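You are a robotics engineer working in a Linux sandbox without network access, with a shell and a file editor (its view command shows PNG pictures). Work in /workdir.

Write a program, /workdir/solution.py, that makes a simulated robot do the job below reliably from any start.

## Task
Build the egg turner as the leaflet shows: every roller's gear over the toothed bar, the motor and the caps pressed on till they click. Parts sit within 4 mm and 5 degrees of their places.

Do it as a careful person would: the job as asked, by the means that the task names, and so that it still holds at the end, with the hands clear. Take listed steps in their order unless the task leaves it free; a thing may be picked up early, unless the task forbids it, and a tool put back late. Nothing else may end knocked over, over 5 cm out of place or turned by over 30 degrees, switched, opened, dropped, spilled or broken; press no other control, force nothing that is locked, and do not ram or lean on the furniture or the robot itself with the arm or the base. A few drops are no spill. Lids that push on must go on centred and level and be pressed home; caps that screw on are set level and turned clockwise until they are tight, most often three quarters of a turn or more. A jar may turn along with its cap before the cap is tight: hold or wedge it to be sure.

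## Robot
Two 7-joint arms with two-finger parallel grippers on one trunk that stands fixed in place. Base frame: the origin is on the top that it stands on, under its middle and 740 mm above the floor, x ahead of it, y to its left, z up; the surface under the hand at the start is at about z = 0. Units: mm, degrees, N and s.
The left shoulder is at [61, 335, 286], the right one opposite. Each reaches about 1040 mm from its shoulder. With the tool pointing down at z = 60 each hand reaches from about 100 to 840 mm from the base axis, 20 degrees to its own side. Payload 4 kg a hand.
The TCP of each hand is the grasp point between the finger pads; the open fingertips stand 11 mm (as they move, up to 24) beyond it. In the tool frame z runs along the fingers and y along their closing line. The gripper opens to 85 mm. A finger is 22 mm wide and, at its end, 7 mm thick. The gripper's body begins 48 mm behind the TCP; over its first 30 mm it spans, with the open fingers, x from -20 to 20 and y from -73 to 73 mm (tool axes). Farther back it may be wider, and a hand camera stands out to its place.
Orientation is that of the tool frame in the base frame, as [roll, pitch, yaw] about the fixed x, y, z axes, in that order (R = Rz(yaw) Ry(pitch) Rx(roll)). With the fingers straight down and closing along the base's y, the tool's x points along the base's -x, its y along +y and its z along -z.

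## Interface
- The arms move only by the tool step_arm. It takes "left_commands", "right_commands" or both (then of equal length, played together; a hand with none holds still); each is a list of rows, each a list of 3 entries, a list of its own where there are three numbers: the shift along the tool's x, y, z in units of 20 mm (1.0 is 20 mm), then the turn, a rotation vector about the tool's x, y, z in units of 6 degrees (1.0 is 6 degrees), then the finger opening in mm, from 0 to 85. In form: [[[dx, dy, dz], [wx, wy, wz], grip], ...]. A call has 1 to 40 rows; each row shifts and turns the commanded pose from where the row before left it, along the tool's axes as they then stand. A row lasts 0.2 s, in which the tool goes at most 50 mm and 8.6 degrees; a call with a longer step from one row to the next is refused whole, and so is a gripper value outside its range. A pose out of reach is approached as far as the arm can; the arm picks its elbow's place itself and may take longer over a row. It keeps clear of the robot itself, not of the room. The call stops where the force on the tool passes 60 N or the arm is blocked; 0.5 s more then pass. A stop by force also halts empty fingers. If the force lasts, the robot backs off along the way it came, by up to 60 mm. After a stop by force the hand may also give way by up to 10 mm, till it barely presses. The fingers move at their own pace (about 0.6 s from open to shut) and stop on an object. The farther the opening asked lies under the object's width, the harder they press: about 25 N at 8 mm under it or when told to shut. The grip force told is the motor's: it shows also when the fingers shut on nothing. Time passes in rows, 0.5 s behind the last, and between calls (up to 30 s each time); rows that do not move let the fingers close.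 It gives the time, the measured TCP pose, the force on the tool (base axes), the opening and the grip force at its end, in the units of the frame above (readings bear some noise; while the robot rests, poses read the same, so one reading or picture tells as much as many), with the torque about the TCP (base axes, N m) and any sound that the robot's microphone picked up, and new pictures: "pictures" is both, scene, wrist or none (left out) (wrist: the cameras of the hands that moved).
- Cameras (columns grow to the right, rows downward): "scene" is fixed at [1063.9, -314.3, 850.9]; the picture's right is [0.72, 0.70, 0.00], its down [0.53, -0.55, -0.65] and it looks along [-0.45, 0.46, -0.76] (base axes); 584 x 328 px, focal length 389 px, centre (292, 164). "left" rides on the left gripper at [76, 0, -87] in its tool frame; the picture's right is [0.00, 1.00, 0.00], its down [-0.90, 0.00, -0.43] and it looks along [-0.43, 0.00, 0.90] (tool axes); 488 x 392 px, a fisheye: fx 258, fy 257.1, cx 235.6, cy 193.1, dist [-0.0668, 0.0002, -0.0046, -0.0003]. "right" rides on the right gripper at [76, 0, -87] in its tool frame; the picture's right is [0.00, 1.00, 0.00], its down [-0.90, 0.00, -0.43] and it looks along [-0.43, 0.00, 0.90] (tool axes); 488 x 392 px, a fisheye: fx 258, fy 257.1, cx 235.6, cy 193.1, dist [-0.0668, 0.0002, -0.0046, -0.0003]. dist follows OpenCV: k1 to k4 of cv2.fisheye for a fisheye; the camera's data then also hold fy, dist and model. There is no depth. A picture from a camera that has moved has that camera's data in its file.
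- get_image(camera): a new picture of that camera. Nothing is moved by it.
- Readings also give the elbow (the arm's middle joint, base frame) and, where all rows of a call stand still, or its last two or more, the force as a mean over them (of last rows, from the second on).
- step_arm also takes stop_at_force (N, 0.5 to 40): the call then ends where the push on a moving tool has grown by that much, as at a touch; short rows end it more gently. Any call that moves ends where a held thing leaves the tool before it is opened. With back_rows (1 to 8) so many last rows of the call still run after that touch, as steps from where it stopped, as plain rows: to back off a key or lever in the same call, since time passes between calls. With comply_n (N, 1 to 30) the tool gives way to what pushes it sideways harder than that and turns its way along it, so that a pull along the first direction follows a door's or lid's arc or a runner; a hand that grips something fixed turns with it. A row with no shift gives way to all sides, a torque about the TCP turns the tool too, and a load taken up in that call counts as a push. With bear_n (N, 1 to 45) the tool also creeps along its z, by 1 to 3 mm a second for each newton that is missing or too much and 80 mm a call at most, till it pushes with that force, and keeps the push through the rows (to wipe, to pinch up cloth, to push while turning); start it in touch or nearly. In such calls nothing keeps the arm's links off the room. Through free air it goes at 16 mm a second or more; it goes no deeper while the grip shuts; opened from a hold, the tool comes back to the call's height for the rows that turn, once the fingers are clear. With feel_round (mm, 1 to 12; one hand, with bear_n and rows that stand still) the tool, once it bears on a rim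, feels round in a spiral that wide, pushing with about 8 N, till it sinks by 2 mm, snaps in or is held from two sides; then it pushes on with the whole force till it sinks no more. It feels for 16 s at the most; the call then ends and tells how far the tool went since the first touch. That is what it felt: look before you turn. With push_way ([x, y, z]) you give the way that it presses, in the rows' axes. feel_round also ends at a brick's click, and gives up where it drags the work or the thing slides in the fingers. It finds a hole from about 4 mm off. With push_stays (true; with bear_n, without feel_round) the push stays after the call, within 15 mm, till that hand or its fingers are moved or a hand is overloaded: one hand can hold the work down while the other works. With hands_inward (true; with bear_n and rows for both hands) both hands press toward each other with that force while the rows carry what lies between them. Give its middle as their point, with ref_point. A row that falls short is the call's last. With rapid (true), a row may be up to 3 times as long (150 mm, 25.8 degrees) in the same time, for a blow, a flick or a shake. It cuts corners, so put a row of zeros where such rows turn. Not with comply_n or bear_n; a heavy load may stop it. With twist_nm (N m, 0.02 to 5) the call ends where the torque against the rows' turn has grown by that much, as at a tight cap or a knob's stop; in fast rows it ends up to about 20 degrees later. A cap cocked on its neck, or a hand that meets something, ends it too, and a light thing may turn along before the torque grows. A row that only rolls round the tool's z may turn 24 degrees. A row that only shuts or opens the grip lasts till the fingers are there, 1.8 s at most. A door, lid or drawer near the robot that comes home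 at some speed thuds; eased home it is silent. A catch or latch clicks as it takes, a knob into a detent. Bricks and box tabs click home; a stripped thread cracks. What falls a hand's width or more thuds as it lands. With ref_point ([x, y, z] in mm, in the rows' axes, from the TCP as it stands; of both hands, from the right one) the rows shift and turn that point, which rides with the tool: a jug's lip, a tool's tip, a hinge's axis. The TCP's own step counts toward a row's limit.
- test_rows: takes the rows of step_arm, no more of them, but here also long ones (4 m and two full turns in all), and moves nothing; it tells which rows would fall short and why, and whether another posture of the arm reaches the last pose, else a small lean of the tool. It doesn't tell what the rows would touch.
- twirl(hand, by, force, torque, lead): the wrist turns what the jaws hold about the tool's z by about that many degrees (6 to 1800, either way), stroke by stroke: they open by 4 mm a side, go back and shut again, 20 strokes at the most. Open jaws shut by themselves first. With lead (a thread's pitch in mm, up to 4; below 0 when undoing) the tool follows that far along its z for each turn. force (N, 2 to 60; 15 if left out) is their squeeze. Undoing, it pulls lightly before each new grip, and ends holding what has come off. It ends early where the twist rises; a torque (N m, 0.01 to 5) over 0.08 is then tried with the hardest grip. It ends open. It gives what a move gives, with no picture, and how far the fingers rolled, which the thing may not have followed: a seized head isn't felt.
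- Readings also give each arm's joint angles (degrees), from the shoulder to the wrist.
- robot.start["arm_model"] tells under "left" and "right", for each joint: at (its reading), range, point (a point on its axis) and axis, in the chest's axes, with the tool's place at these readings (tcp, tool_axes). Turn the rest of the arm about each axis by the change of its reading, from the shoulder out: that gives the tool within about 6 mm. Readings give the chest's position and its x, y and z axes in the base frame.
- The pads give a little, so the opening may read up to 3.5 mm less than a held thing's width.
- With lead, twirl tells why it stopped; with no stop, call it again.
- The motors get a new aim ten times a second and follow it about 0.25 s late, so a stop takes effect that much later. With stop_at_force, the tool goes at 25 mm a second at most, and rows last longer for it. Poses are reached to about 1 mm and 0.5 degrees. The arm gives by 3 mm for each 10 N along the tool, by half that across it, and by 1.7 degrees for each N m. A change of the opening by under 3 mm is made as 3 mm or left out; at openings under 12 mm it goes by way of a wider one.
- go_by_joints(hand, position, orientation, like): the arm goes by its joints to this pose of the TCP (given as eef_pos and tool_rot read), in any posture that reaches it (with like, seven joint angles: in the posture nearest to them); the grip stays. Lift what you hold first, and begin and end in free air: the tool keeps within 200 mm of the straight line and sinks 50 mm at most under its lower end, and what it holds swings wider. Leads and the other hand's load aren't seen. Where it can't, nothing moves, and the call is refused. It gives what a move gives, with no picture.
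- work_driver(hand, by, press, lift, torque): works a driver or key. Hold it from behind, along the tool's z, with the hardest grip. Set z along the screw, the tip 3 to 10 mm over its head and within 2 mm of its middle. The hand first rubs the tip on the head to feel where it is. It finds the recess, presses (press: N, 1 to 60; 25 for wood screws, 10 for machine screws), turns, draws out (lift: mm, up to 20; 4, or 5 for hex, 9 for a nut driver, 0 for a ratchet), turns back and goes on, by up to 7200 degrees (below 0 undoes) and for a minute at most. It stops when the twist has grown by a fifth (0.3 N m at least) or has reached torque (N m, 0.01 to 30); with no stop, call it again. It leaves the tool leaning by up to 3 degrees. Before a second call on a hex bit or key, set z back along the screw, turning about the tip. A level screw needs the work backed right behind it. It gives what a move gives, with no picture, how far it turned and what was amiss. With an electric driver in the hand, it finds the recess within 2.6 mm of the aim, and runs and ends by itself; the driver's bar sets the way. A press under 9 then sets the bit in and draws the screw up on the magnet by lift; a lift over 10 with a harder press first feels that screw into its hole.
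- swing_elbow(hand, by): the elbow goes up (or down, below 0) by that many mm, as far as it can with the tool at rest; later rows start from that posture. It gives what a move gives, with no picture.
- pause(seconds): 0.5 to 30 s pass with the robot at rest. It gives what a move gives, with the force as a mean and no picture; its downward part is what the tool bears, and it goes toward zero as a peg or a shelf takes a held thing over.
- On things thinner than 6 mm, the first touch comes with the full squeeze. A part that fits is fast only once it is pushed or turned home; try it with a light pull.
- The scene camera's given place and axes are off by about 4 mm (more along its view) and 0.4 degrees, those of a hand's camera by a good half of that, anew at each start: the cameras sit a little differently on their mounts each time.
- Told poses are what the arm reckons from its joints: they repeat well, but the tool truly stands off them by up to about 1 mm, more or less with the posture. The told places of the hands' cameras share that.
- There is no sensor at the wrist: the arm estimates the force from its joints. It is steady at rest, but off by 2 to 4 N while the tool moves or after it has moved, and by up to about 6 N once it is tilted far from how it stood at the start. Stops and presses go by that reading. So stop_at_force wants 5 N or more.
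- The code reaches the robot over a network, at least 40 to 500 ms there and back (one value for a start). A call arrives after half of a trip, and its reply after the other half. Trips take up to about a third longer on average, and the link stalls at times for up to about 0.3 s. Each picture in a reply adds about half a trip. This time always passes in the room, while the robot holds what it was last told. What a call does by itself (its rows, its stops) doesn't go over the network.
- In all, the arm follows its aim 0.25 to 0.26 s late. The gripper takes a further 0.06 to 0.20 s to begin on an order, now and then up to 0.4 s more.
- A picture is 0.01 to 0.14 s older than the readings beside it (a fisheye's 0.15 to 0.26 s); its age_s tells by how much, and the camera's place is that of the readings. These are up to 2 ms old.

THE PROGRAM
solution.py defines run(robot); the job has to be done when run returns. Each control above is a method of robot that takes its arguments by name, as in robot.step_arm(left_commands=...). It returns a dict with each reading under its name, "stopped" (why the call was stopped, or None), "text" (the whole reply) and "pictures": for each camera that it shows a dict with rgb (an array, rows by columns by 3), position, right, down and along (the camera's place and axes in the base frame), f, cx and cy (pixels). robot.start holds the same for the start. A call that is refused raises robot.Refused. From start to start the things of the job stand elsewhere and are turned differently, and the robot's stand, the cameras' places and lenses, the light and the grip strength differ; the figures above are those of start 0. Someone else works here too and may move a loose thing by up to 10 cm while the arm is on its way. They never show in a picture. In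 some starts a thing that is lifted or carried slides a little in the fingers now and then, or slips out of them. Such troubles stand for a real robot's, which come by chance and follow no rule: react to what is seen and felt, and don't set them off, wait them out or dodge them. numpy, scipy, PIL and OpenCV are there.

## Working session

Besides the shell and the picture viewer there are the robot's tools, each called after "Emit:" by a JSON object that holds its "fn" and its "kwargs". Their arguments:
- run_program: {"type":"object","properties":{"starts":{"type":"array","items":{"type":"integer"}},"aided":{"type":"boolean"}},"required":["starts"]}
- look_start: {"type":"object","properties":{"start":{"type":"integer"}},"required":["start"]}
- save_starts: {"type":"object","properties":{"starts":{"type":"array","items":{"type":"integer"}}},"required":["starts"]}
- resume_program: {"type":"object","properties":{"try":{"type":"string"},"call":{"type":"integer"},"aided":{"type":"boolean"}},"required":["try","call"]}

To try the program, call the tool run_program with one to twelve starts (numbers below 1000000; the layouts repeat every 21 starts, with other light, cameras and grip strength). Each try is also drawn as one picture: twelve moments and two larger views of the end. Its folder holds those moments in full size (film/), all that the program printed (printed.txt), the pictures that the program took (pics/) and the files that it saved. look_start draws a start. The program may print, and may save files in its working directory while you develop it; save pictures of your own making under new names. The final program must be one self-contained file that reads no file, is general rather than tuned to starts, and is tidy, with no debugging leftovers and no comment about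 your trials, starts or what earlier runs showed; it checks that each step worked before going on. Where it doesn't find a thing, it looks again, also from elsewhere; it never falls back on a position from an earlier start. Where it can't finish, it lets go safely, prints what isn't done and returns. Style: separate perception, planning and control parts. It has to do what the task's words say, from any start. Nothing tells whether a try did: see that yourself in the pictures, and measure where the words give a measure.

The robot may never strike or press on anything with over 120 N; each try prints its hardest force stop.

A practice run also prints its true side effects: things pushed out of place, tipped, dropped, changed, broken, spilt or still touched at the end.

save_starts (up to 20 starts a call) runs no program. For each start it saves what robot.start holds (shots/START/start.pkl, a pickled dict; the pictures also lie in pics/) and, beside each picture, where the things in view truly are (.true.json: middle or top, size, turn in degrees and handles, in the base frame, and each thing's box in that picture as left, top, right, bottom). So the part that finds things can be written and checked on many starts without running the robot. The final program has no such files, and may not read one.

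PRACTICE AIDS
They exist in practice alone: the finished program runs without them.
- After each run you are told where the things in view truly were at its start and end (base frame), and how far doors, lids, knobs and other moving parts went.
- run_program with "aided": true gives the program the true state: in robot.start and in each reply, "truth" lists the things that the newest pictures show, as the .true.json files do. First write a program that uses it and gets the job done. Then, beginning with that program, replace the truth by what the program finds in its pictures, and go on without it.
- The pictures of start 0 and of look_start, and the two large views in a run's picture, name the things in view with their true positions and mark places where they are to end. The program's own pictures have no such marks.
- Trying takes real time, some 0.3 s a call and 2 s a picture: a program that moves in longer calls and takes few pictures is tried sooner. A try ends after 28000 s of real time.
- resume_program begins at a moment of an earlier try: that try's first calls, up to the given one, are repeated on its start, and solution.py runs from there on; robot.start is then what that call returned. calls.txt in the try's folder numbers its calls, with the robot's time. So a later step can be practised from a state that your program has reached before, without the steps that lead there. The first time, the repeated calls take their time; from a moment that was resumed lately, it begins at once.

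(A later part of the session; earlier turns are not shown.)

View /workdir/v/a.png

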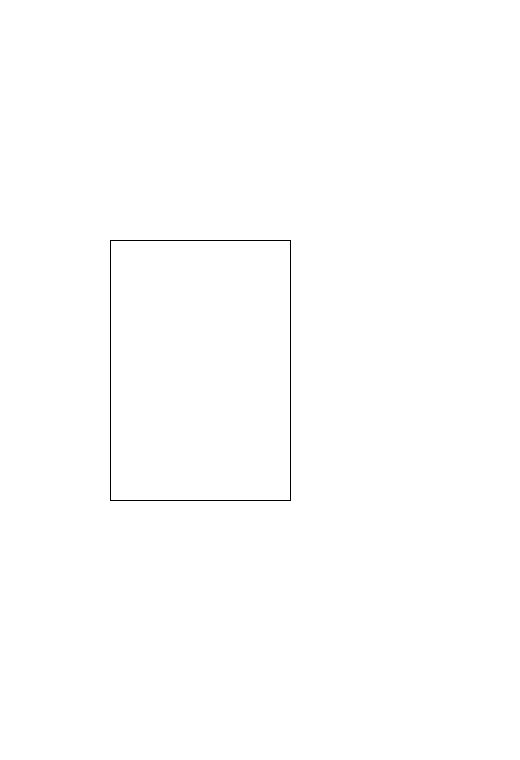

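```bash
cd /workdir; ls; wc -l src/*.py; cat mk.sh; ls runs | tail -30; cat src/00_head.py src/10_shapes.py
```

```text
dev
mk.sh
pics
runs
shots
solution.py
src
src_bak1
src_bak2
start0
v
   87 src/00_head.py
  215 src/10_shapes.py
  231 src/20_see.py
  156 src/25_find.py
  314 src/28_world.py
  426 src/30_plan.py
  142 src/40_control.py
  460 src/50_job.py
 2031 total
#!/bin/bash
cd /workdir
if [ "$1" = final ]; then cat src/*.py | grep -v "^ *note(" > solution.py; else cat src/*.py dev/hook.py $2 > solution.py; fi
python -m pyflakes solution.py 2>/dev/null | head; python -c "import ast;ast.parse(open('/workdir/solution.py').read())"
013_start11
013_start12
013_start15
013_start17
013_start20
013_start29
013_start35
013_start37
013_start39
013_start6
013_start7
013_start9
014_start100
014_start101
014_start102
014_start103
014_start104
014_start105
014_start106
014_start107
014_start108
014_start109
014_start110
014_start111
020_start105
020_start108
020_start111
020_start2005
020_start2029
020_start2057
"""Build the egg turner of the leaflet with two arms and their hand cameras.

Parts of the program: the kit's shapes, perception (finding and fitting those shapes in
pictures), planning (grasps, free places, routes), control (the arms) and the job itself.
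Lengths are in mm and angles in degrees. A pose is a 4 x 4 matrix in the base frame.
"""
import contextlib
import dataclasses
import functools
import itertools

import cv2
import numpy as np
from scipy.ndimage import map_coordinates, maximum_filter1d
from scipy.spatial import ConvexHull
from scipy.spatial.transform import Rotation


# ======================================================================================
# Poses
# ======================================================================================

def pose_of(axes, place):
    pose = np.eye(4)
    pose[:3, :3], pose[:3, 3] = axes, place
    return pose


def shift(x=0.0, y=0.0, z=0.0):
    return pose_of(np.eye(3), (x, y, z))


def turn(axis, angle):
    return pose_of(Rotation.from_euler(axis, angle, degrees=True).as_matrix(), (0, 0, 0))


def flat(x, y, z, yaw=0.0):
    return shift(x, y, z) @ turn("z", yaw)


def nudge(six):
    """The pose made of a shift and a rotation vector."""
    return pose_of(Rotation.from_rotvec(np.radians(six[3:6])).as_matrix(), six[:3])


def six_of(pose):
    return np.r_[pose[:3, 3], np.degrees(Rotation.from_matrix(pose[:3, :3]).as_rotvec())]


def inverse(pose):
    return pose_of(pose[:3, :3].T, -pose[:3, :3].T @ pose[:3, 3])


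def apply(pose, points):
    return np.asarray(points, float) @ pose[:3, :3].T + pose[:3, 3]


def on_side(pose):
    return abs(pose[2, 1]) > 0.72


def yaw_of(pose):
    """The heading of a pose's x axis, read off its y axis where that is level enough, so a lean doesn't matter."""
    if on_side(pose):
        return float(np.degrees(np.arctan2(pose[1, 0], pose[0, 0])))
    upright = 1.0 if pose[2, 2] > 0 else -1.0
    return float(np.degrees(np.arctan2(-upright * pose[0, 1], upright * pose[1, 1])))


def tilt_of(pose):
    return float(np.degrees(np.arccos(np.clip(pose[2, 2], -1, 1))))


def wrap(angle, period=360.0):
    return (angle + period / 2) % period - period / 2


def apart(a, b):
    """The level distance between two poses."""
    return float(np.hypot(*(a[:2, 3] - b[:2, 3])))


def hand_pose(place, yaw, lean=0.0):
    """Fingers down, the camera's side toward yaw; a lean swings the fingers toward that side."""
    return flat(*place, yaw) @ turn("x", 180) @ turn("y", lean)


# ======================================================================================
# Shapes
# ======================================================================================

def box(xs, ys, zs):
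    return np.array(list(itertools.product(xs, ys, zs)), float)


def lathe(profile, at=(0, 0, 0), axis=2, sides=20):
    """The corners of a round solid, from (radius, height) pairs along one axis."""
    angles = (np.arange(sides) + 0.5) * 2 * np.pi / sides
    grow = 2 / (1 + np.cos(np.pi / sides))
    corners = [(grow * r * np.cos(a), grow * r * np.sin(a), h) for r, h in profile for a in angles]
    return np.roll(corners, (axis + 1) % 3, axis=1) + np.asarray(at, float)


def merlons(ends, gaps, gap, across, top, chamfer):
    """The pieces of a wall along x that stand between chamfered gaps."""
    pieces = []
    for start, end in zip([ends[0]] + [g + gap / 2 for g in gaps],
                          [g - gap / 2 for g in gaps] + [ends[1]]):
        narrow = (start + chamfer * (start != ends[0]), end - chamfer * (end != ends[1]))
        pieces.append(np.vstack([box((start, end), across, (1, top - 3)), box(narrow, across, [top])]))
    return pieces


class Shape:
    """A union of convex solids. The coloured ones give the outline that is sought in pictures."""

    def __init__(self, coloured, others=(), spacing=2.5, ends_only=False):
        self.solids = list(coloured) + list(others)
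        self.coloured = len(coloured)
        self.corners = np.vstack(self.solids)
        self.low, self.high = self.corners.min(0), self.corners.max(0)
        hulls = [ConvexHull(solid) for solid in self.solids]
        faces = [np.unique(np.round(hull.equations, 5), axis=0) for hull in hulls]
        self.planes = np.vstack(faces)
        self.firsts = np.cumsum([0] + [len(f) for f in faces[:-1]])
        samples = [sample for hull in hulls[:self.coloured] for sample in self._edge_samples(hull, spacing)
                   if not ends_only or abs(sample[1][0]) < 0.5]
        self.points, self.tangents, self.normals = (np.array(c) for c in zip(*samples))
        edges = np.array([point for hull in hulls for point, _, _ in self._edge_samples(hull, spacing)])
        self.skin = edges[self.distance(edges) > -0.1]

    @staticmethod
    def _edge_samples(hull, spacing):
        normals = hull.equations[:, :3]
        for face, (corners, neighbours) in enumerate(zip(hull.simplices, hull.neighbors)):
            for k, other in enumerate(neighbours):
                if other > face and normals[face] @ normals[other] < 0.9999:
                    a, b = hull.points[np.delete(corners, k)]
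                    length = np.linalg.norm(b - a)
                    count = max(1, int(length / spacing))
                    for share in (np.arange(count) + 0.5) / count:
                        yield a + (b - a) * share, (b - a) / length, (normals[face], normals[other])

    def distance(self, points):
        """About how far each point lies outside the shape; below zero inside it."""
        heights = points @ self.planes[:, :3].T + self.planes[:, 3]
        return np.maximum.reduceat(heights, self.firsts, axis=1).min(1)

    def cast(self, pose, eye, rays, coloured_only=False):
        """How far along each ray the shape is met when it stands at pose; inf for a miss."""
        eye, rays = apply(inverse(pose), eye), rays @ pose[:3, :3] + 1e-9
        near, far = np.sort([(self.low - eye) / rays, (self.high - eye) / rays], axis=0)
        close = np.nonzero((near.max(1) < far.min(1)) & (far.min(1) > 0))[0]
        depth = np.full(len(rays), np.inf)
        for batch in np.array_split(close, 1 + len(close) // 4000) if len(close) else ():
            slope = rays[batch] @ self.planes[:, :3].T + 1e-12
            reach = -(self.planes[:, :3] @ eye + self.planes[:, 3]) / slope
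            enter = np.maximum.reduceat(np.where(slope < 0, reach, -np.inf), self.firsts, axis=1)
            leave = np.minimum.reduceat(np.where(slope > 0, reach, np.inf), self.firsts, axis=1)
            hits = np.where((enter < leave) & (enter > 0), enter, np.inf)
            depth[batch] = hits[:, :self.coloured if coloured_only else None].min(1)
        return depth


# The frame's x runs toward the motor's platform and its y toward the rear wall.
FLOOR, WALL_TOP, PIN_TOP = 3.0, 33.0, 51.0
NOTCHES = (-90, -54, -18, 18, 54, 90)
SLOTS = (-30, 20)
PINS = tuple(itertools.product((-117, 117), (-82, 82)))
MOTOR_X, BAR_Y, BAR_PIN_X, MOTOR_TOP = 155.0, 68.0, 129.7, 30.0
SCREWS = ((13.5, 17.5, MOTOR_TOP), (-13.5, -17.5, MOTOR_TOP))
BOARD_THICKNESS = 9.2


def pin(x, y, foot, top, radius=3.0):
    return lathe([(radius, foot), (radius, top - 2), (radius - 1.2, top)], (x, y, 0), sides=12)


def frame_shape():
    solids = [box((-130, 190), (-90, 90), (0, FLOOR)), box((-130, -122), (44, 74), (0, 18)),
              box((-120, 184.5), (58.5, 61.5), (1, 7)), box((130, 184.5), (74, 77), (1, 7)),
              pin(MOTOR_X, 0, 1, 10, 5)]
    for side in (-1, 1):
        long_wall, end_wall = (74 * side, 90 * side), (122 * side, 130 * side)
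        solids += [box((-130, 130), long_wall, (0, 20.3)), box(end_wall, (-54, 44), (0, 43)),
                   box((141.5, 168.5), (27 * side, 29 * side), (1, 7))]
        solids += merlons((-130, 130), NOTCHES, 6.6, long_wall, WALL_TOP, 3)
        solids += [piece[:, (1, 0, 2)] for piece in merlons((-54, 44), SLOTS, 5, end_wall, 53, 2)]
    return Shape(solids + [pin(x, y, 20, PIN_TOP) for x, y in PINS])


def wooden_rests():
    """The racks on the board that carries the kit; the board's top is at z = 0."""
    rests = [box((-157, 157), (y - 5, y + 5), (-1, 18)) for y in (-394, -234)]
    for side in (-1, 1):
        rests += [box((76 * side, 84 * side), (177, 330), (-1, 10)),
                  box((76 * side, 84 * side), (336, 416), (-1, 12)),
                  box((110 + 18 * side, 110 + 26 * side), (106, 136), (-1, 8))]
    return rests


def bar_layers():
    """The toothed bar with the tower at its end, and the tower's top, which is lit differently."""
    rack, tower = box((-138.5, 138.5), (-5.5, 5.5), (0, 7)), box((114.5, 138.5), (-5.5, 5.5), (1, 30))
    top, bar_pin = box((114.5, 138.5), (-5.5, 5.5), (29.9, 30)), pin(BAR_PIN_X, 0, 30, 43)
    return (Shape([rack, tower], [bar_pin]), "red"), (Shape([top], [bar_pin], 1.0, ends_only=True), "any")


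def motor_layers():
    """The motor's rounded lid, its brass shaft and the two dark screws in the lid."""
    def level(inset, z):
        return box((inset - 20, 20 - inset), (inset - 25, 25 - inset), [z])

    lid = np.vstack([level(0.6, MOTOR_TOP - 2.2), level(2.2, MOTOR_TOP - 0.6), level(4.5, MOTOR_TOP)])
    body = np.vstack([level(0, 0), level(0, MOTOR_TOP - 4.5), level(0.7, MOTOR_TOP - 2.2)])
    shaft = pin(0, 0, MOTOR_TOP, 43.3)
    screws = [lathe([(2.2, 0), (2.2, 0.2)], at, sides=12) for at in SCREWS]
    return ((Shape([lid], [body, shaft]), "any"), (Shape([shaft], spacing=1), "yellow"),
            (Shape(screws, [shaft]), "dark"))


def fingertip(opening):
    """How far the fingertips stand beyond the TCP: they swing on links as they close."""
    link = 57.15
    return 11 + np.sqrt(link ** 2 - (opening / 2 - 5) ** 2) - np.sqrt(link ** 2 - 37.6 ** 2)


@functools.cache
def gripper_shape(opening):
    """The hand in its tool frame, at an opening in whole millimetres."""
    tip, inner = fingertip(opening), opening / 2
    solids = [box((-20, 20), (-45, 45), (-80, -51)), lathe([(46, -230), (46, -85), (36, -70)], sides=12)]
    for side in (-1, 1):
        solids += [box((-11, 11), (side * inner, side * (inner + 7.5)), (tip - 37, tip)),
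                   box((-8, 8), (side * inner, side * (inner + 13.5)), (tip - 44, tip - 5)),
                   np.vstack([box((-14, 14), (side * inner, side * (inner + 15)), [tip - 37]),
                              box((-14, 14), [side * (inner + 32)], [tip - 45]),
                              box((-20, 20), (side * 5, side * 70), (-84, -68))])]
    return Shape(solids + [box((50, 100), (-22, 22), (-130, -98))], spacing=5)


@dataclasses.dataclass(frozen=True, eq=False)
class Kind:
    """What is known of one sort of thing."""
    name: str
    layers: tuple               # (shape, colour) pairs; the first shape is the whole thing
    height: float = 0.0         # of its origin over the board, where the kit offers it
    hues: tuple = None
    contrast: float = 15.0      # the least step in its colour that counts as an edge
    tolerance: float = 0.8      # how many pixels an edge may lie off its outline
    reversible: bool = False    # whether half a turn about the upright leaves it the same
    topples: bool = False       # whether it is a strip that may come to lie on its side
    play: float = 3.0           # how far off its seat it may seem to be while it sits there

    @property
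    def shape(self):
        return self.layers[0][0]

    @property
    def colour(self):
        return self.layers[0][1]

    @property
    def body(self):
        """The corners of the coloured solids that make up most of its length."""
        solids = self.shape.solids[:self.shape.coloured]
        return np.vstack([solid for solid in solids if np.ptp(solid[:, 0]) > self.shape.high[0]])

    @property
    def middle(self):
        return (self.body.min(0) + self.body.max(0)) / 2


TABLE_SHAPE = Shape([box((0, 1200), (-1000, 1000), (-50, 0))], spacing=500)
RESTS = Shape(wooden_rests(), spacing=10)
BOARD = Kind("board", ((Shape([box((-160, 160), (-430, 430), (-BOARD_THICKNESS, 0))], spacing=8), "dark"),),
             reversible=True)
FRAME = Kind("frame", ((frame_shape(), "white"),))
BAR = Kind("toothed bar", bar_layers(), height=10, hues=(-20, 14), topples=True, play=4)
ROLLER = Kind("roller",
              ((Shape([lathe([(11, -72.5), (11, 62)], axis=0)],
                      [lathe([(12.3, 62), (12.3, 72.5)], axis=0),
                       lathe([(2.25, -88), (2.25, 88)], axis=0, sides=8)]), "yellow"),),
              height=17, hues=(38, 68), play=5)
KEEPER = Kind("keeper strip", ((Shape([box((-130, 130), (-8, 8), (-4, 4))], spacing=2), "blue"),),
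              height=14, hues=(195, 245), contrast=10, reversible=True, topples=True)
DRIVE_ARM = Kind("drive arm", ((Shape([box((-43, 43), (-9, 9), (-4.3, 4.3))], spacing=1.5), "orange"),),
                 height=12.5, hues=(13, 36), contrast=7, tolerance=1.0, reversible=True, topples=True)
DIVIDER = Kind("lane divider",
               ((Shape([box((-130, 130), (-2, 2), (-6.5, 14.5)), box((-120.5, 120.5), (-2, 2), (-14.5, 0))],
                       spacing=2), "green"),),
               height=14.5, hues=(105, 175), contrast=8, reversible=True, topples=True)
CAP = Kind("cap", ((Shape([lathe([(7.6, -7.5), (8.5, 4), (8.5, 6.5), (7.5, 7.5)], sides=32)], spacing=1.5),
                    "soot"),), height=7.5, contrast=6, reversible=True)
MOTOR = Kind("motor", motor_layers(), contrast=10, tolerance=1.2, reversible=True)
OPEN_PADS = Kind("finger pads",
                 ((Shape([box((-11.1, 8.4), (42.8 * side, 51.1 * side), (-25, 11)) for side in (-1, 1)],
                         [box(xs, (inner * side, 70 * side), zs) for side in (-1, 1)
                          for xs, inner, zs in (((-14, 14), 42, (-50, -16)), ((-8, 12), 46, (-30, 4)))],
                         spacing=1), "any"),), contrast=40)
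```

```bash
cd /workdir; cat src/30_plan.py
```

```text
# ======================================================================================
# Planning
# ======================================================================================

SHOULDERS = {"left": np.array([61.0, 335.0, 286.0]), "right": np.array([61.0, -335.0, 286.0])}
WRIST_TO_TCP, REACH, WRIST_TURN = 309.5, 714.0, 140.0
CLEAR_HEIGHT = 140.0            # of the TCP, at which a held part passes over everything
CAMERA_PLACE = np.array([76.0, 0.0, -87.0])
STEEPEST_LEAN = 51.0
MEETING_PLACE = (590.0, 0.0, 140.0)     # where a part goes from hand to hand

# The leaflet's steps in their order: each part with its seats in the frame.
SEATS = {
    BAR: [flat(MOTOR_X - BAR_PIN_X, BAR_Y, FLOOR)],
    ROLLER: [flat(x, 0, 22.55, 90) for x in NOTCHES[::-1]],
    KEEPER: [flat(0, y, WALL_TOP + 4) for y in (82, -82)],
    CAP: [flat(x, y, WALL_TOP + 8 + 7.5) for x, y in PINS[::-1]],
    MOTOR: [flat(MOTOR_X, 0, FLOOR)],
    DRIVE_ARM: [flat(MOTOR_X, BAR_Y / 2, FLOOR + MOTOR_TOP + 4.6, 90)],
    DIVIDER: [flat(0, y, 50.4) for y in SLOTS[::-1]],
}


def open_seats(world, kind):
    """The seats that may be filled next. The drive arm's follows the pin of the bar."""
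    seats = [seat for seat in SEATS[kind] if all(apart(seat, thing.seat) > 10 for thing in world.in_frame(kind))]
    if kind is DRIVE_ARM and seats:
        aside = apply(world.in_frame(BAR)[0].pose, (BAR_PIN_X, 0, 0))[0] - MOTOR_X
        return [shift(x=aside / 2) @ seats[0] @ turn("z", -np.degrees(aside / BAR_Y))]
    return seats if kind is CAP else seats[:1]


@dataclasses.dataclass
class Grasp:
    hold: np.ndarray            # the hand's pose in the part's coordinates
    width: float                # of the part between the pads
    opening: float              # of the fingers as they come down over it
    cost: float = 0.0
    final: bool = True          # whether the part can be put into its seat from this grasp


@dataclasses.dataclass
class Move:
    """Take a thing with one hand and bring it to a seat, to a free place or to the other hand."""
    side: str
    thing: Thing
    grasp: Grasp
    goal: np.ndarray            # in the frame's coordinates for a seat, else in the base frame
    seat: np.ndarray = None
    onward: "Move" = None       # the other hand's move, which takes the thing over at the goal


def nearer_side(pose):
    return min(SHOULDERS, key=lambda side: np.linalg.norm(pose[:3, 3] - SHOULDERS[side]))


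def bearing(side, pose):
    x, y = (pose[:3, 3] - SHOULDERS[side])[:2]
    return float(np.degrees(np.arctan2(y, x)))


def wrist_of(pose):
    return apply(pose, (0, 0, -WRIST_TO_TCP))


def raised(pose, height=CLEAR_HEIGHT):
    return shift(z=max(0.0, height - pose[2, 3])) @ pose


def stretch(side, pose):
    return float(np.linalg.norm(wrist_of(raised(pose)) - SHOULDERS[side]))


def reaches(side, pose, margin=0.0):
    """Whether an arm gets to a pose, with its wrist clear of the leaflet behind the board."""
    x, _, z = wrist_of(pose)
    return (stretch(side, pose) <= REACH + margin and x + margin > 330 + max(0.0, 330 - z)
            and abs(wrap(yaw_of(pose) - bearing(side, pose))) <= WRIST_TURN + margin
            and 180 - tilt_of(pose) <= STEEPEST_LEAN + margin)


def pulled_in(side, pose):
    """The pose moved toward the shoulder till the arm reaches it."""
    while stretch(side, pose) > REACH:
        way = (SHOULDERS[side] - wrist_of(pose))[:2]
        pose = shift(*(5 * way / np.linalg.norm(way))) @ pose
    return pose


def camera_pose(place, yaw, lean=0.0):
    """The hand's pose that puts its camera at a place."""
    pose = hand_pose((0, 0, 0), yaw, lean)
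    return shift(*(np.asarray(place, float) - apply(pose, CAMERA_PLACE))) @ pose


def look_pose(side, target, yaw, height, slant=15.0, aside=0.0):
    """A pose from which the camera, that high over the target and that far to its left, looks back at it."""
    def candidate(turned, lean):
        place = target[:2] + height * np.tan(np.radians(slant)) * heading(turned) + aside * heading(turned + 90)
        return camera_pose(np.r_[place, target[2] + height], turned, lean)

    outward = bearing(side, shift(*target))
    pose = candidate(outward + np.clip(wrap(yaw - outward), -WRIST_TURN + 15, WRIST_TURN - 15), 0)
    if stretch(side, pose) < REACH + 30:
        return pulled_in(side, pose)
    for lean in (0, 10, 20):
        pose = candidate(outward, lean)
        if reaches(side, pose):
            break
    return pulled_in(side, pose)


def route(side, start, goal, via=()):
    """Poses from start to goal, over some (x, y) places, that turn the wrist the way it can go."""
    yaws = [bearing(side, p) + wrap(yaw_of(p) - bearing(side, p)) for p in (start, goal)]
    tilts = [six_of(inverse(hand_pose(p[:3, 3], yaw)) @ p) for p, yaw in zip((start, goal), yaws)]
    turning = abs(yaws[1] - yaws[0]) + np.linalg.norm(tilts[1] - tilts[0])
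    places = np.array([start[:2, 3], *via, goal[:2, 3]])
    marks = np.r_[0, np.cumsum(np.linalg.norm(np.diff(places, axis=0), axis=1))]
    count = int(np.ceil(max(turning / 7.5, np.hypot(marks[-1], goal[2, 3] - start[2, 3]) / 36, 1)))
    poses = []
    for share in np.arange(1, count + 1) / count:
        def mix(a, b):
            return a + (b - a) * share
        pose = hand_pose((0, 0, mix(start[2, 3], goal[2, 3])), mix(*yaws)) @ nudge(mix(*tilts))
        detour = [np.interp(share * marks[-1], marks, c) for c in places.T] - mix(places[0], places[-1])
        poses.append(shift(*((mix(wrist_of(start), wrist_of(goal)) - wrist_of(pose))[:2] + detour)) @ pose)
    return poses


def low_route(world, side, start, goal, hanging):
    """Poses that carry a small part round the frame and no higher than need be, so that a fall does little harm.

    hanging is how far the part reaches down under the TCP.
    """
    def cost(poses):
        local = apply(inverse(world.frame), [pose[:3, 3] for pose in poses])
        over_frame = (np.abs(local[:, :2]) < (142, 100)).all(1).sum()
        return len(poses) + 5 * over_frame + 100 * sum(not reaches(side, pose, margin=8) for pose in poses)

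    corners = apply(world.frame, [(x, y, 0) for x in (-168, 168) for y in (-128, 98)])[:, :2]
    vias = [via for count in (0, 1, 2) for via in itertools.permutations(corners, count)]
    poses = [start] + min((route(side, start, goal, via) for via in vias), key=cost)
    points = np.vstack([apply(pose, shape.skin) for shape, pose in world.scene()])
    loose = max([world.level + 18] + [apply(t.pose, t.kind.shape.corners)[:, 2].max() for t in world.loose])
    tops = [points[np.linalg.norm(points[:, :2] - p[:2, 3], axis=1) < 55, 2].max(initial=loose) for p in poses]
    heights = maximum_filter1d(tops, 3) + 12 + hanging
    return [shift(z=height - pose[2, 3]) @ pose for pose, height in zip(poses, heights)] + [goal]


def hold_at(point, flip, lean, depth, width, roll=0.0):
    """The hand's pose that has a point depth behind the fingertips, in the middle between the pads."""
    return (turn("z", flip) @ shift(*point) @ turn("x", 180 + roll) @ turn("y", lean)
            @ shift(z=depth - fingertip(width)))


def lying(thing):
    return 45 < tilt_of(thing.pose) < 135


def grasps(thing):
    """The ways to take a thing. The camera's side of the hand is toward the near end of a strip."""
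    kind, found = thing.kind, []

    def add(width, opening, flips, places, leans, depth, final=True, rolls=(0,), base=np.eye(4), cost=0.0):
        for flip, (rank, (x, z)), lean, roll in itertools.product(flips, enumerate(places), leans, rolls):
            hold = base @ hold_at((x, 0, z), flip, lean, depth - 11 * np.sin(np.radians(abs(lean))), width, roll)
            total = cost + rank + (abs(lean) + abs(roll)) / 8
            found.extend([Grasp(hold, width, opening, total, final), Grasp(hold, width, width + 5, total + 4, final)])

    both, leans = (0, 180), (0, 10, -10, 20, -20)
    side_up = turn("x", -np.copysign(90, thing.pose[2, 1]))
    if kind is BAR and lying(thing):
        add(24, 34, (90, 270), [(0, 0)], (35, -35, 25, -25, 45, -45), 4, final=False,
            base=shift(126.5, 0, 14) @ side_up)
    elif kind.topples and lying(thing):
        length, thickness, width = kind.shape.high - kind.shape.low
        along = min(45, length / 2 - 14)
        for depth in (thickness / 2 + 3, thickness / 2 - 0.7):
            add(width, width + 12, both, [(along, 0), (-along, 0)], leans, depth, final=False, base=side_up,
                cost=-depth)
    elif kind is BAR:
        add(11, 26, [180], [(-126.5, 20)], leans, 8)
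        add(11, 26, [0], [(126.5, 20)], leans, 8, final=False)
    elif kind is ROLLER:
        add(22, 32, both, [(-7, 0), (20, 0), (-25, 0)], (0,), 5.5, rolls=(0, 10, -10))
        add(22, 32, both, [(-7, 0), (20, 0), (-25, 0)], leans[1:], 6.5, rolls=(0, 10, -10))
    elif kind is KEEPER:
        add(16, 28, both, [(36, 0)], leans[:3], 3)
        add(16, 24, both, [(0, 0), (50, 0)], leans, 3, final=False)
    elif kind is DRIVE_ARM:
        add(18, 28, both, [(-22, 0)], leans[:3], 3)
        add(18, 26, both, [(0, 0), (22, 0)], leans, 3, final=False)
    elif kind is DIVIDER:
        add(4, 20, both, [(30, 8), (55, 8)], leans, 7)
    elif kind is MOTOR:
        level = inverse(thing.pose) @ flat(*apply(thing.pose, (0, 0, 22)), yaw_of(thing.pose)) @ shift(z=-22)
        add(50, 62, both, [(0, 22), (0, 26)], leans, 7)
        for base in (np.eye(4), level):
            add(50, 62, both, [(0, 22), (0, 26)], leans + (30, -30), 7, final=False, base=base)
            add(40, 52, (90, 270), [(0, 22), (0, 26)], leans + (30, -30), 7, final=False, base=base)
    elif lying(thing):
        add(16.5, 28, both, [(0, 0), (3, 0), (-3, 0), (5.5, 0), (-5.5, 0)], leans + (25, -25, 45, -45), 6.6,
            final=False, rolls=(0, 15, -15), base=turn("y", -90))
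        add(15, 25, (90, 270), [(0, 0), (4, 0), (-4, 0), (0, 4), (0, 8.3)], leans + (30, 45), 6.6, final=False,
            base=turn("y", -90), cost=3)
    else:
        upright = tilt_of(thing.pose) < 90
        add(17, 28, range(0, 360, 15), [(0, 0), (4, 0), (-4, 0), (0, 3)], (0, 10, 20) + (() if upright else (-25,)),
            5, final=upright, base=np.eye(4) if upright else turn("y", 180))
    free = [grasp for grasp in found if abs(grasp.hold[0, 3] - thing.covered) > 44]
    return sorted(free, key=lambda grasp: grasp.cost)


def clearance(points, obstacles):
    """How far the nearest of the points stays from the obstacles, up to 20 mm."""
    least = 20.0
    for shape, pose in obstacles:
        local = apply(inverse(pose), points)
        local = local[((local > shape.low - least) & (local < shape.high + least)).all(1)]
        if len(local):
            least = min(least, shape.distance(local).min())
    return least


def hand_room(hand, grasp, obstacles):
    """The room that the fingers have round a part, both open and shut on it."""
    points = np.vstack([gripper_shape(int(opening)).skin for opening in (grasp.width, grasp.opening)])
    points = apply(hand, points)
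    return clearance(points[points[:, 2] < 100], obstacles)


def seat_variants(kind, seat):
    turns = range(0, 360, 15) if kind is CAP else (0, 180) if kind.reversible else (0,)
    return [seat @ turn("z", angle) for angle in turns]


def carried(kind, hold):
    """The hold as it counts for setting down: a roller may turn about its own axle."""
    if kind is not ROLLER:
        return hold
    return turn("x", -np.degrees(np.arctan2(hold[2, 1] * np.sign(hold[1, 1]), abs(hold[1, 1])))) @ hold


def seat_under(world, thing, seats):
    """The seat that a loose part already lies in, if there is one."""
    for seat in seats:
        variants = seat_variants(thing.kind, seat)
        if min(offset(thing.kind, thing.pose, world.frame @ variant) for variant in variants) < 0.75 * thing.kind.play:
            return seat
    return None


def gripped(kind, grasp, before):
    """A part's pose in the hand once the pads have squared it, from its pose there before they shut."""
    planned = inverse(grasp.hold)
    slid = shift(before[0, 3] - planned[0, 3], 0, before[2, 3] - planned[2, 3]) @ planned
    return inverse(carried(kind, inverse(slid)))


def seat_cost(world, side, kind, variant, hold):
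    """What speaks against filling a seat this way round; None where the hand can't."""
    in_frame = variant @ carried(kind, hold)
    hand = world.frame @ in_frame
    if not reaches(side, hand) or (kind is DRIVE_ARM and in_frame[1, 3] < BAR_Y / 2):
        return None
    if kind is CAP:
        return abs(wrap(yaw_of(in_frame) + 90)) / 30
    return abs(wrap(yaw_of(hand) - bearing(side, hand))) / 100


def plan_seating(world, thing, seats, sides, least_room=0.0):
    """The best move that takes a thing straight to one of the seats, with its cost; or None."""
    obstacles, options = world.obstacles(thing), []
    for grasp, (side, side_cost) in itertools.product(grasps(thing), sides.items()):
        hand = thing.pose @ grasp.hold
        if grasp.final and reaches(side, hand):
            cost = grasp.cost + side_cost + abs(wrap(yaw_of(hand) - bearing(side, hand))) / 100
            options.append((cost, side, grasp))
    best = None
    for cost, side, grasp in sorted(options, key=lambda option: option[0]):
        if best and cost >= best[0]:
            break
        ends = [(extra + 2 * rank, seat, variant) for rank, seat in enumerate(seats)
                for variant in seat_variants(thing.kind, seat)
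                for extra in [seat_cost(world, side, thing.kind, variant, grasp.hold)] if extra is not None]
        room = hand_room(thing.pose @ grasp.hold, grasp, obstacles) if ends else -np.inf
        if room > least_room:
            extra, seat, variant = min(ends, key=lambda end: end[0])
            cost += extra + max(0.0, 2 - room) * 2
            if not best or cost < best[0]:
                best = cost, Move(side, thing, grasp, variant, seat)
    return best


def free_spots(world, thing, attitudes):
    """Places with room around them, each in every attitude: the strips' rack, then the roomiest on the board."""
    scene, places = world.scene(thing), []
    for x, y in itertools.product(range(-120, 121, 30), range(-400, 401, 20)):
        place = apply(world.board, (x, y, 0))
        ring = np.array([np.r_[place[:2] + r * heading(a), world.level + 5]
                         for r in (0, 20, 40) for a in range(0, 360, 45)])
        room = clearance(ring, scene)
        if room > 2:
            places.append((np.hypot(x + 20, (y + 30) / 3) / 20 - room, np.r_[place[:2], world.level]))
    places = [place for _, place in sorted(places, key=lambda item: item[0])[:40]]
    rack = [np.r_[apply(world.board, (0, y, 0))[:2], world.level + 10] for y in range(200, 321, 15)]
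    across = [a for a in attitudes if abs(a[0, 0]) > 0.99 and thing.kind.shape.high[0] > 100]
    return [*itertools.product(rack, across), *itertools.product(places, attitudes)]


def set_down_pose(thing, grasp, place, attitude):
    """The part's pose when it, or else a fingertip, has just come down to a place."""
    corners = np.vstack([thing.kind.shape.corners, apply(grasp.hold, gripper_shape(int(grasp.width)).corners)])
    heights = apply(attitude, corners)[:, 2]
    own = heights[:len(thing.kind.shape.corners)].min()
    lowest = min(own, heights.min() - 0.5)
    return shift(*place) @ shift(z=-lowest) @ attitude if own - lowest < 3.5 else None


def has_room(side, thing, grasp, goal, obstacles):
    """Whether a hand can set a thing down at a goal without touching anything else."""
    hand = goal @ carried(thing.kind, grasp.hold)
    return (reaches(side, hand) and hand_room(shift(z=3) @ hand, grasp, obstacles) > 2
            and clearance(apply(shift(z=5) @ goal, thing.kind.shape.skin), obstacles) > 4)


def takes(world, thing, sides, least_room, suits=lambda grasp: True):
    """The dozen best pairs of a hand and a suitable grasp with which a thing can be taken where it lies."""
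    obstacles = world.obstacles(thing)
    pairs = sorted(itertools.product(sides, grasps(thing)), key=lambda pair: sides[pair[0]] + pair[1].cost)
    good = ((side, grasp) for side, grasp in pairs if reaches(side, thing.pose @ grasp.hold) and suits(grasp)
            and hand_room(thing.pose @ grasp.hold, grasp, obstacles) > least_room)
    return list(itertools.islice(good, 12))


@contextlib.contextmanager
def supposing(thing, pose):
    was, thing.pose = thing.pose, pose
    try:
        yield
    finally:
        thing.pose = was


def all_round(thing, attitude):
    """An attitude at every heading, those that turn the thing least first."""
    attitudes = [turn("z", yaw) @ attitude for yaw in range(-180, 180, 30)]
    return sorted(attitudes, key=lambda a: -np.trace(a[:3, :3].T @ thing.pose[:3, :3]))


def plan_setting_down(world, thing, sides, attitude, least_room, useful=lambda: True):
    """A move that sets a thing down on a free place in an attitude, if it is of use there."""
    def suits(grasp):
        return (180 - tilt_of(attitude @ grasp.hold) <= STEEPEST_LEAN
                and set_down_pose(thing, grasp, (0, 0, 0), attitude) is not None)

    obstacles, verdicts, ways = world.obstacles(thing), {}, takes(world, thing, sides, least_room, suits)
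    spots = free_spots(world, thing, all_round(thing, attitude)) if ways else []
    for (side, grasp), (number, spot) in itertools.product(ways, enumerate(spots)):
        goal = set_down_pose(thing, grasp, *spot)
        if has_room(side, thing, grasp, goal, obstacles):
            if number not in verdicts:
                with supposing(thing, goal):
                    verdicts[number] = useful()
            if verdicts[number]:
                return Move(side, thing, grasp, goal)
    return None


def plan_handing_over(world, thing, seats, sides, least_room):
    """A move for a strip on its side: one hand turns it half way up, and the other takes it from there."""
    @functools.cache
    def onward(taker, yaw, covered):
        return plan_move(world, Thing(thing.kind, meeting(yaw), covered=covered), seats, {taker: 0.0})

    def meeting(yaw):
        return flat(*MEETING_PLACE, yaw) @ turn("x", np.copysign(44, thing.pose[2, 1]))

    yaws = (0, 180, 25, -25, 155, -155, 45, -45, 135, -135)
    for (side, grasp), yaw in itertools.product(takes(world, thing, sides, least_room), yaws):
        hand = meeting(yaw) @ grasp.hold
        from_own_side = hand[1, 2] * SHOULDERS[side][1] < 0
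        if from_own_side and reaches(side, hand):
            move = onward("right" if side == "left" else "left", yaw, round(grasp.hold[0, 3]))
            if move:
                return Move(side, thing, grasp, meeting(yaw), onward=dataclasses.replace(move, thing=thing))
    return None


def plan_putting_aside(world, move, hold):
    """Where to set down a part that is held badly; failing a free place, where it was taken."""
    thing, obstacles = move.thing, world.obstacles()
    grasp = dataclasses.replace(move.grasp, hold=inverse(hold))
    for spot in free_spots(world, thing, all_round(thing, np.eye(4))) if move.onward is None else ():
        goal = set_down_pose(thing, grasp, *spot)
        if goal is not None and has_room(move.side, thing, grasp, goal, obstacles):
            return goal
    return thing.pose


def plan_move(world, thing, seats, sides):
    """The next move for a thing: to a seat, or else one that brings it nearer to that; or None.

    A cap or the bar that has toppled is tipped by most of a quarter turn; its weight does the rest.
    """
    def direct(hands, least_room):
        if thing.kind is CAP and tilt_of(thing.pose) > 45:
            return plan_setting_down(world, thing, hands, turn("y", 17 if lying(thing) else 107), least_room)
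        if thing.kind is BAR and lying(thing):
            return plan_setting_down(world, thing, hands, turn("x", roll / 6), least_room, useful)
        if thing.kind.topples and lying(thing):
            return plan_handing_over(world, thing, seats, hands, least_room)
        seating = plan_seating(world, thing, seats, hands, least_room)
        return seating and seating[1]

    def useful():
        return direct(dict.fromkeys(SHOULDERS, 0.0), 0.3) is not None

    roll = np.copysign(90, thing.pose[2, 1]) * lying(thing)
    attitude = turn("y", 90 * round(tilt_of(thing.pose) / 90)) if thing.kind is CAP else turn("x", roll)
    for least_room in (0.3, -2.5):
        move = direct(sides, least_room) or plan_setting_down(world, thing, sides, attitude, least_room, useful)
        if move:
            return move
    return None
```

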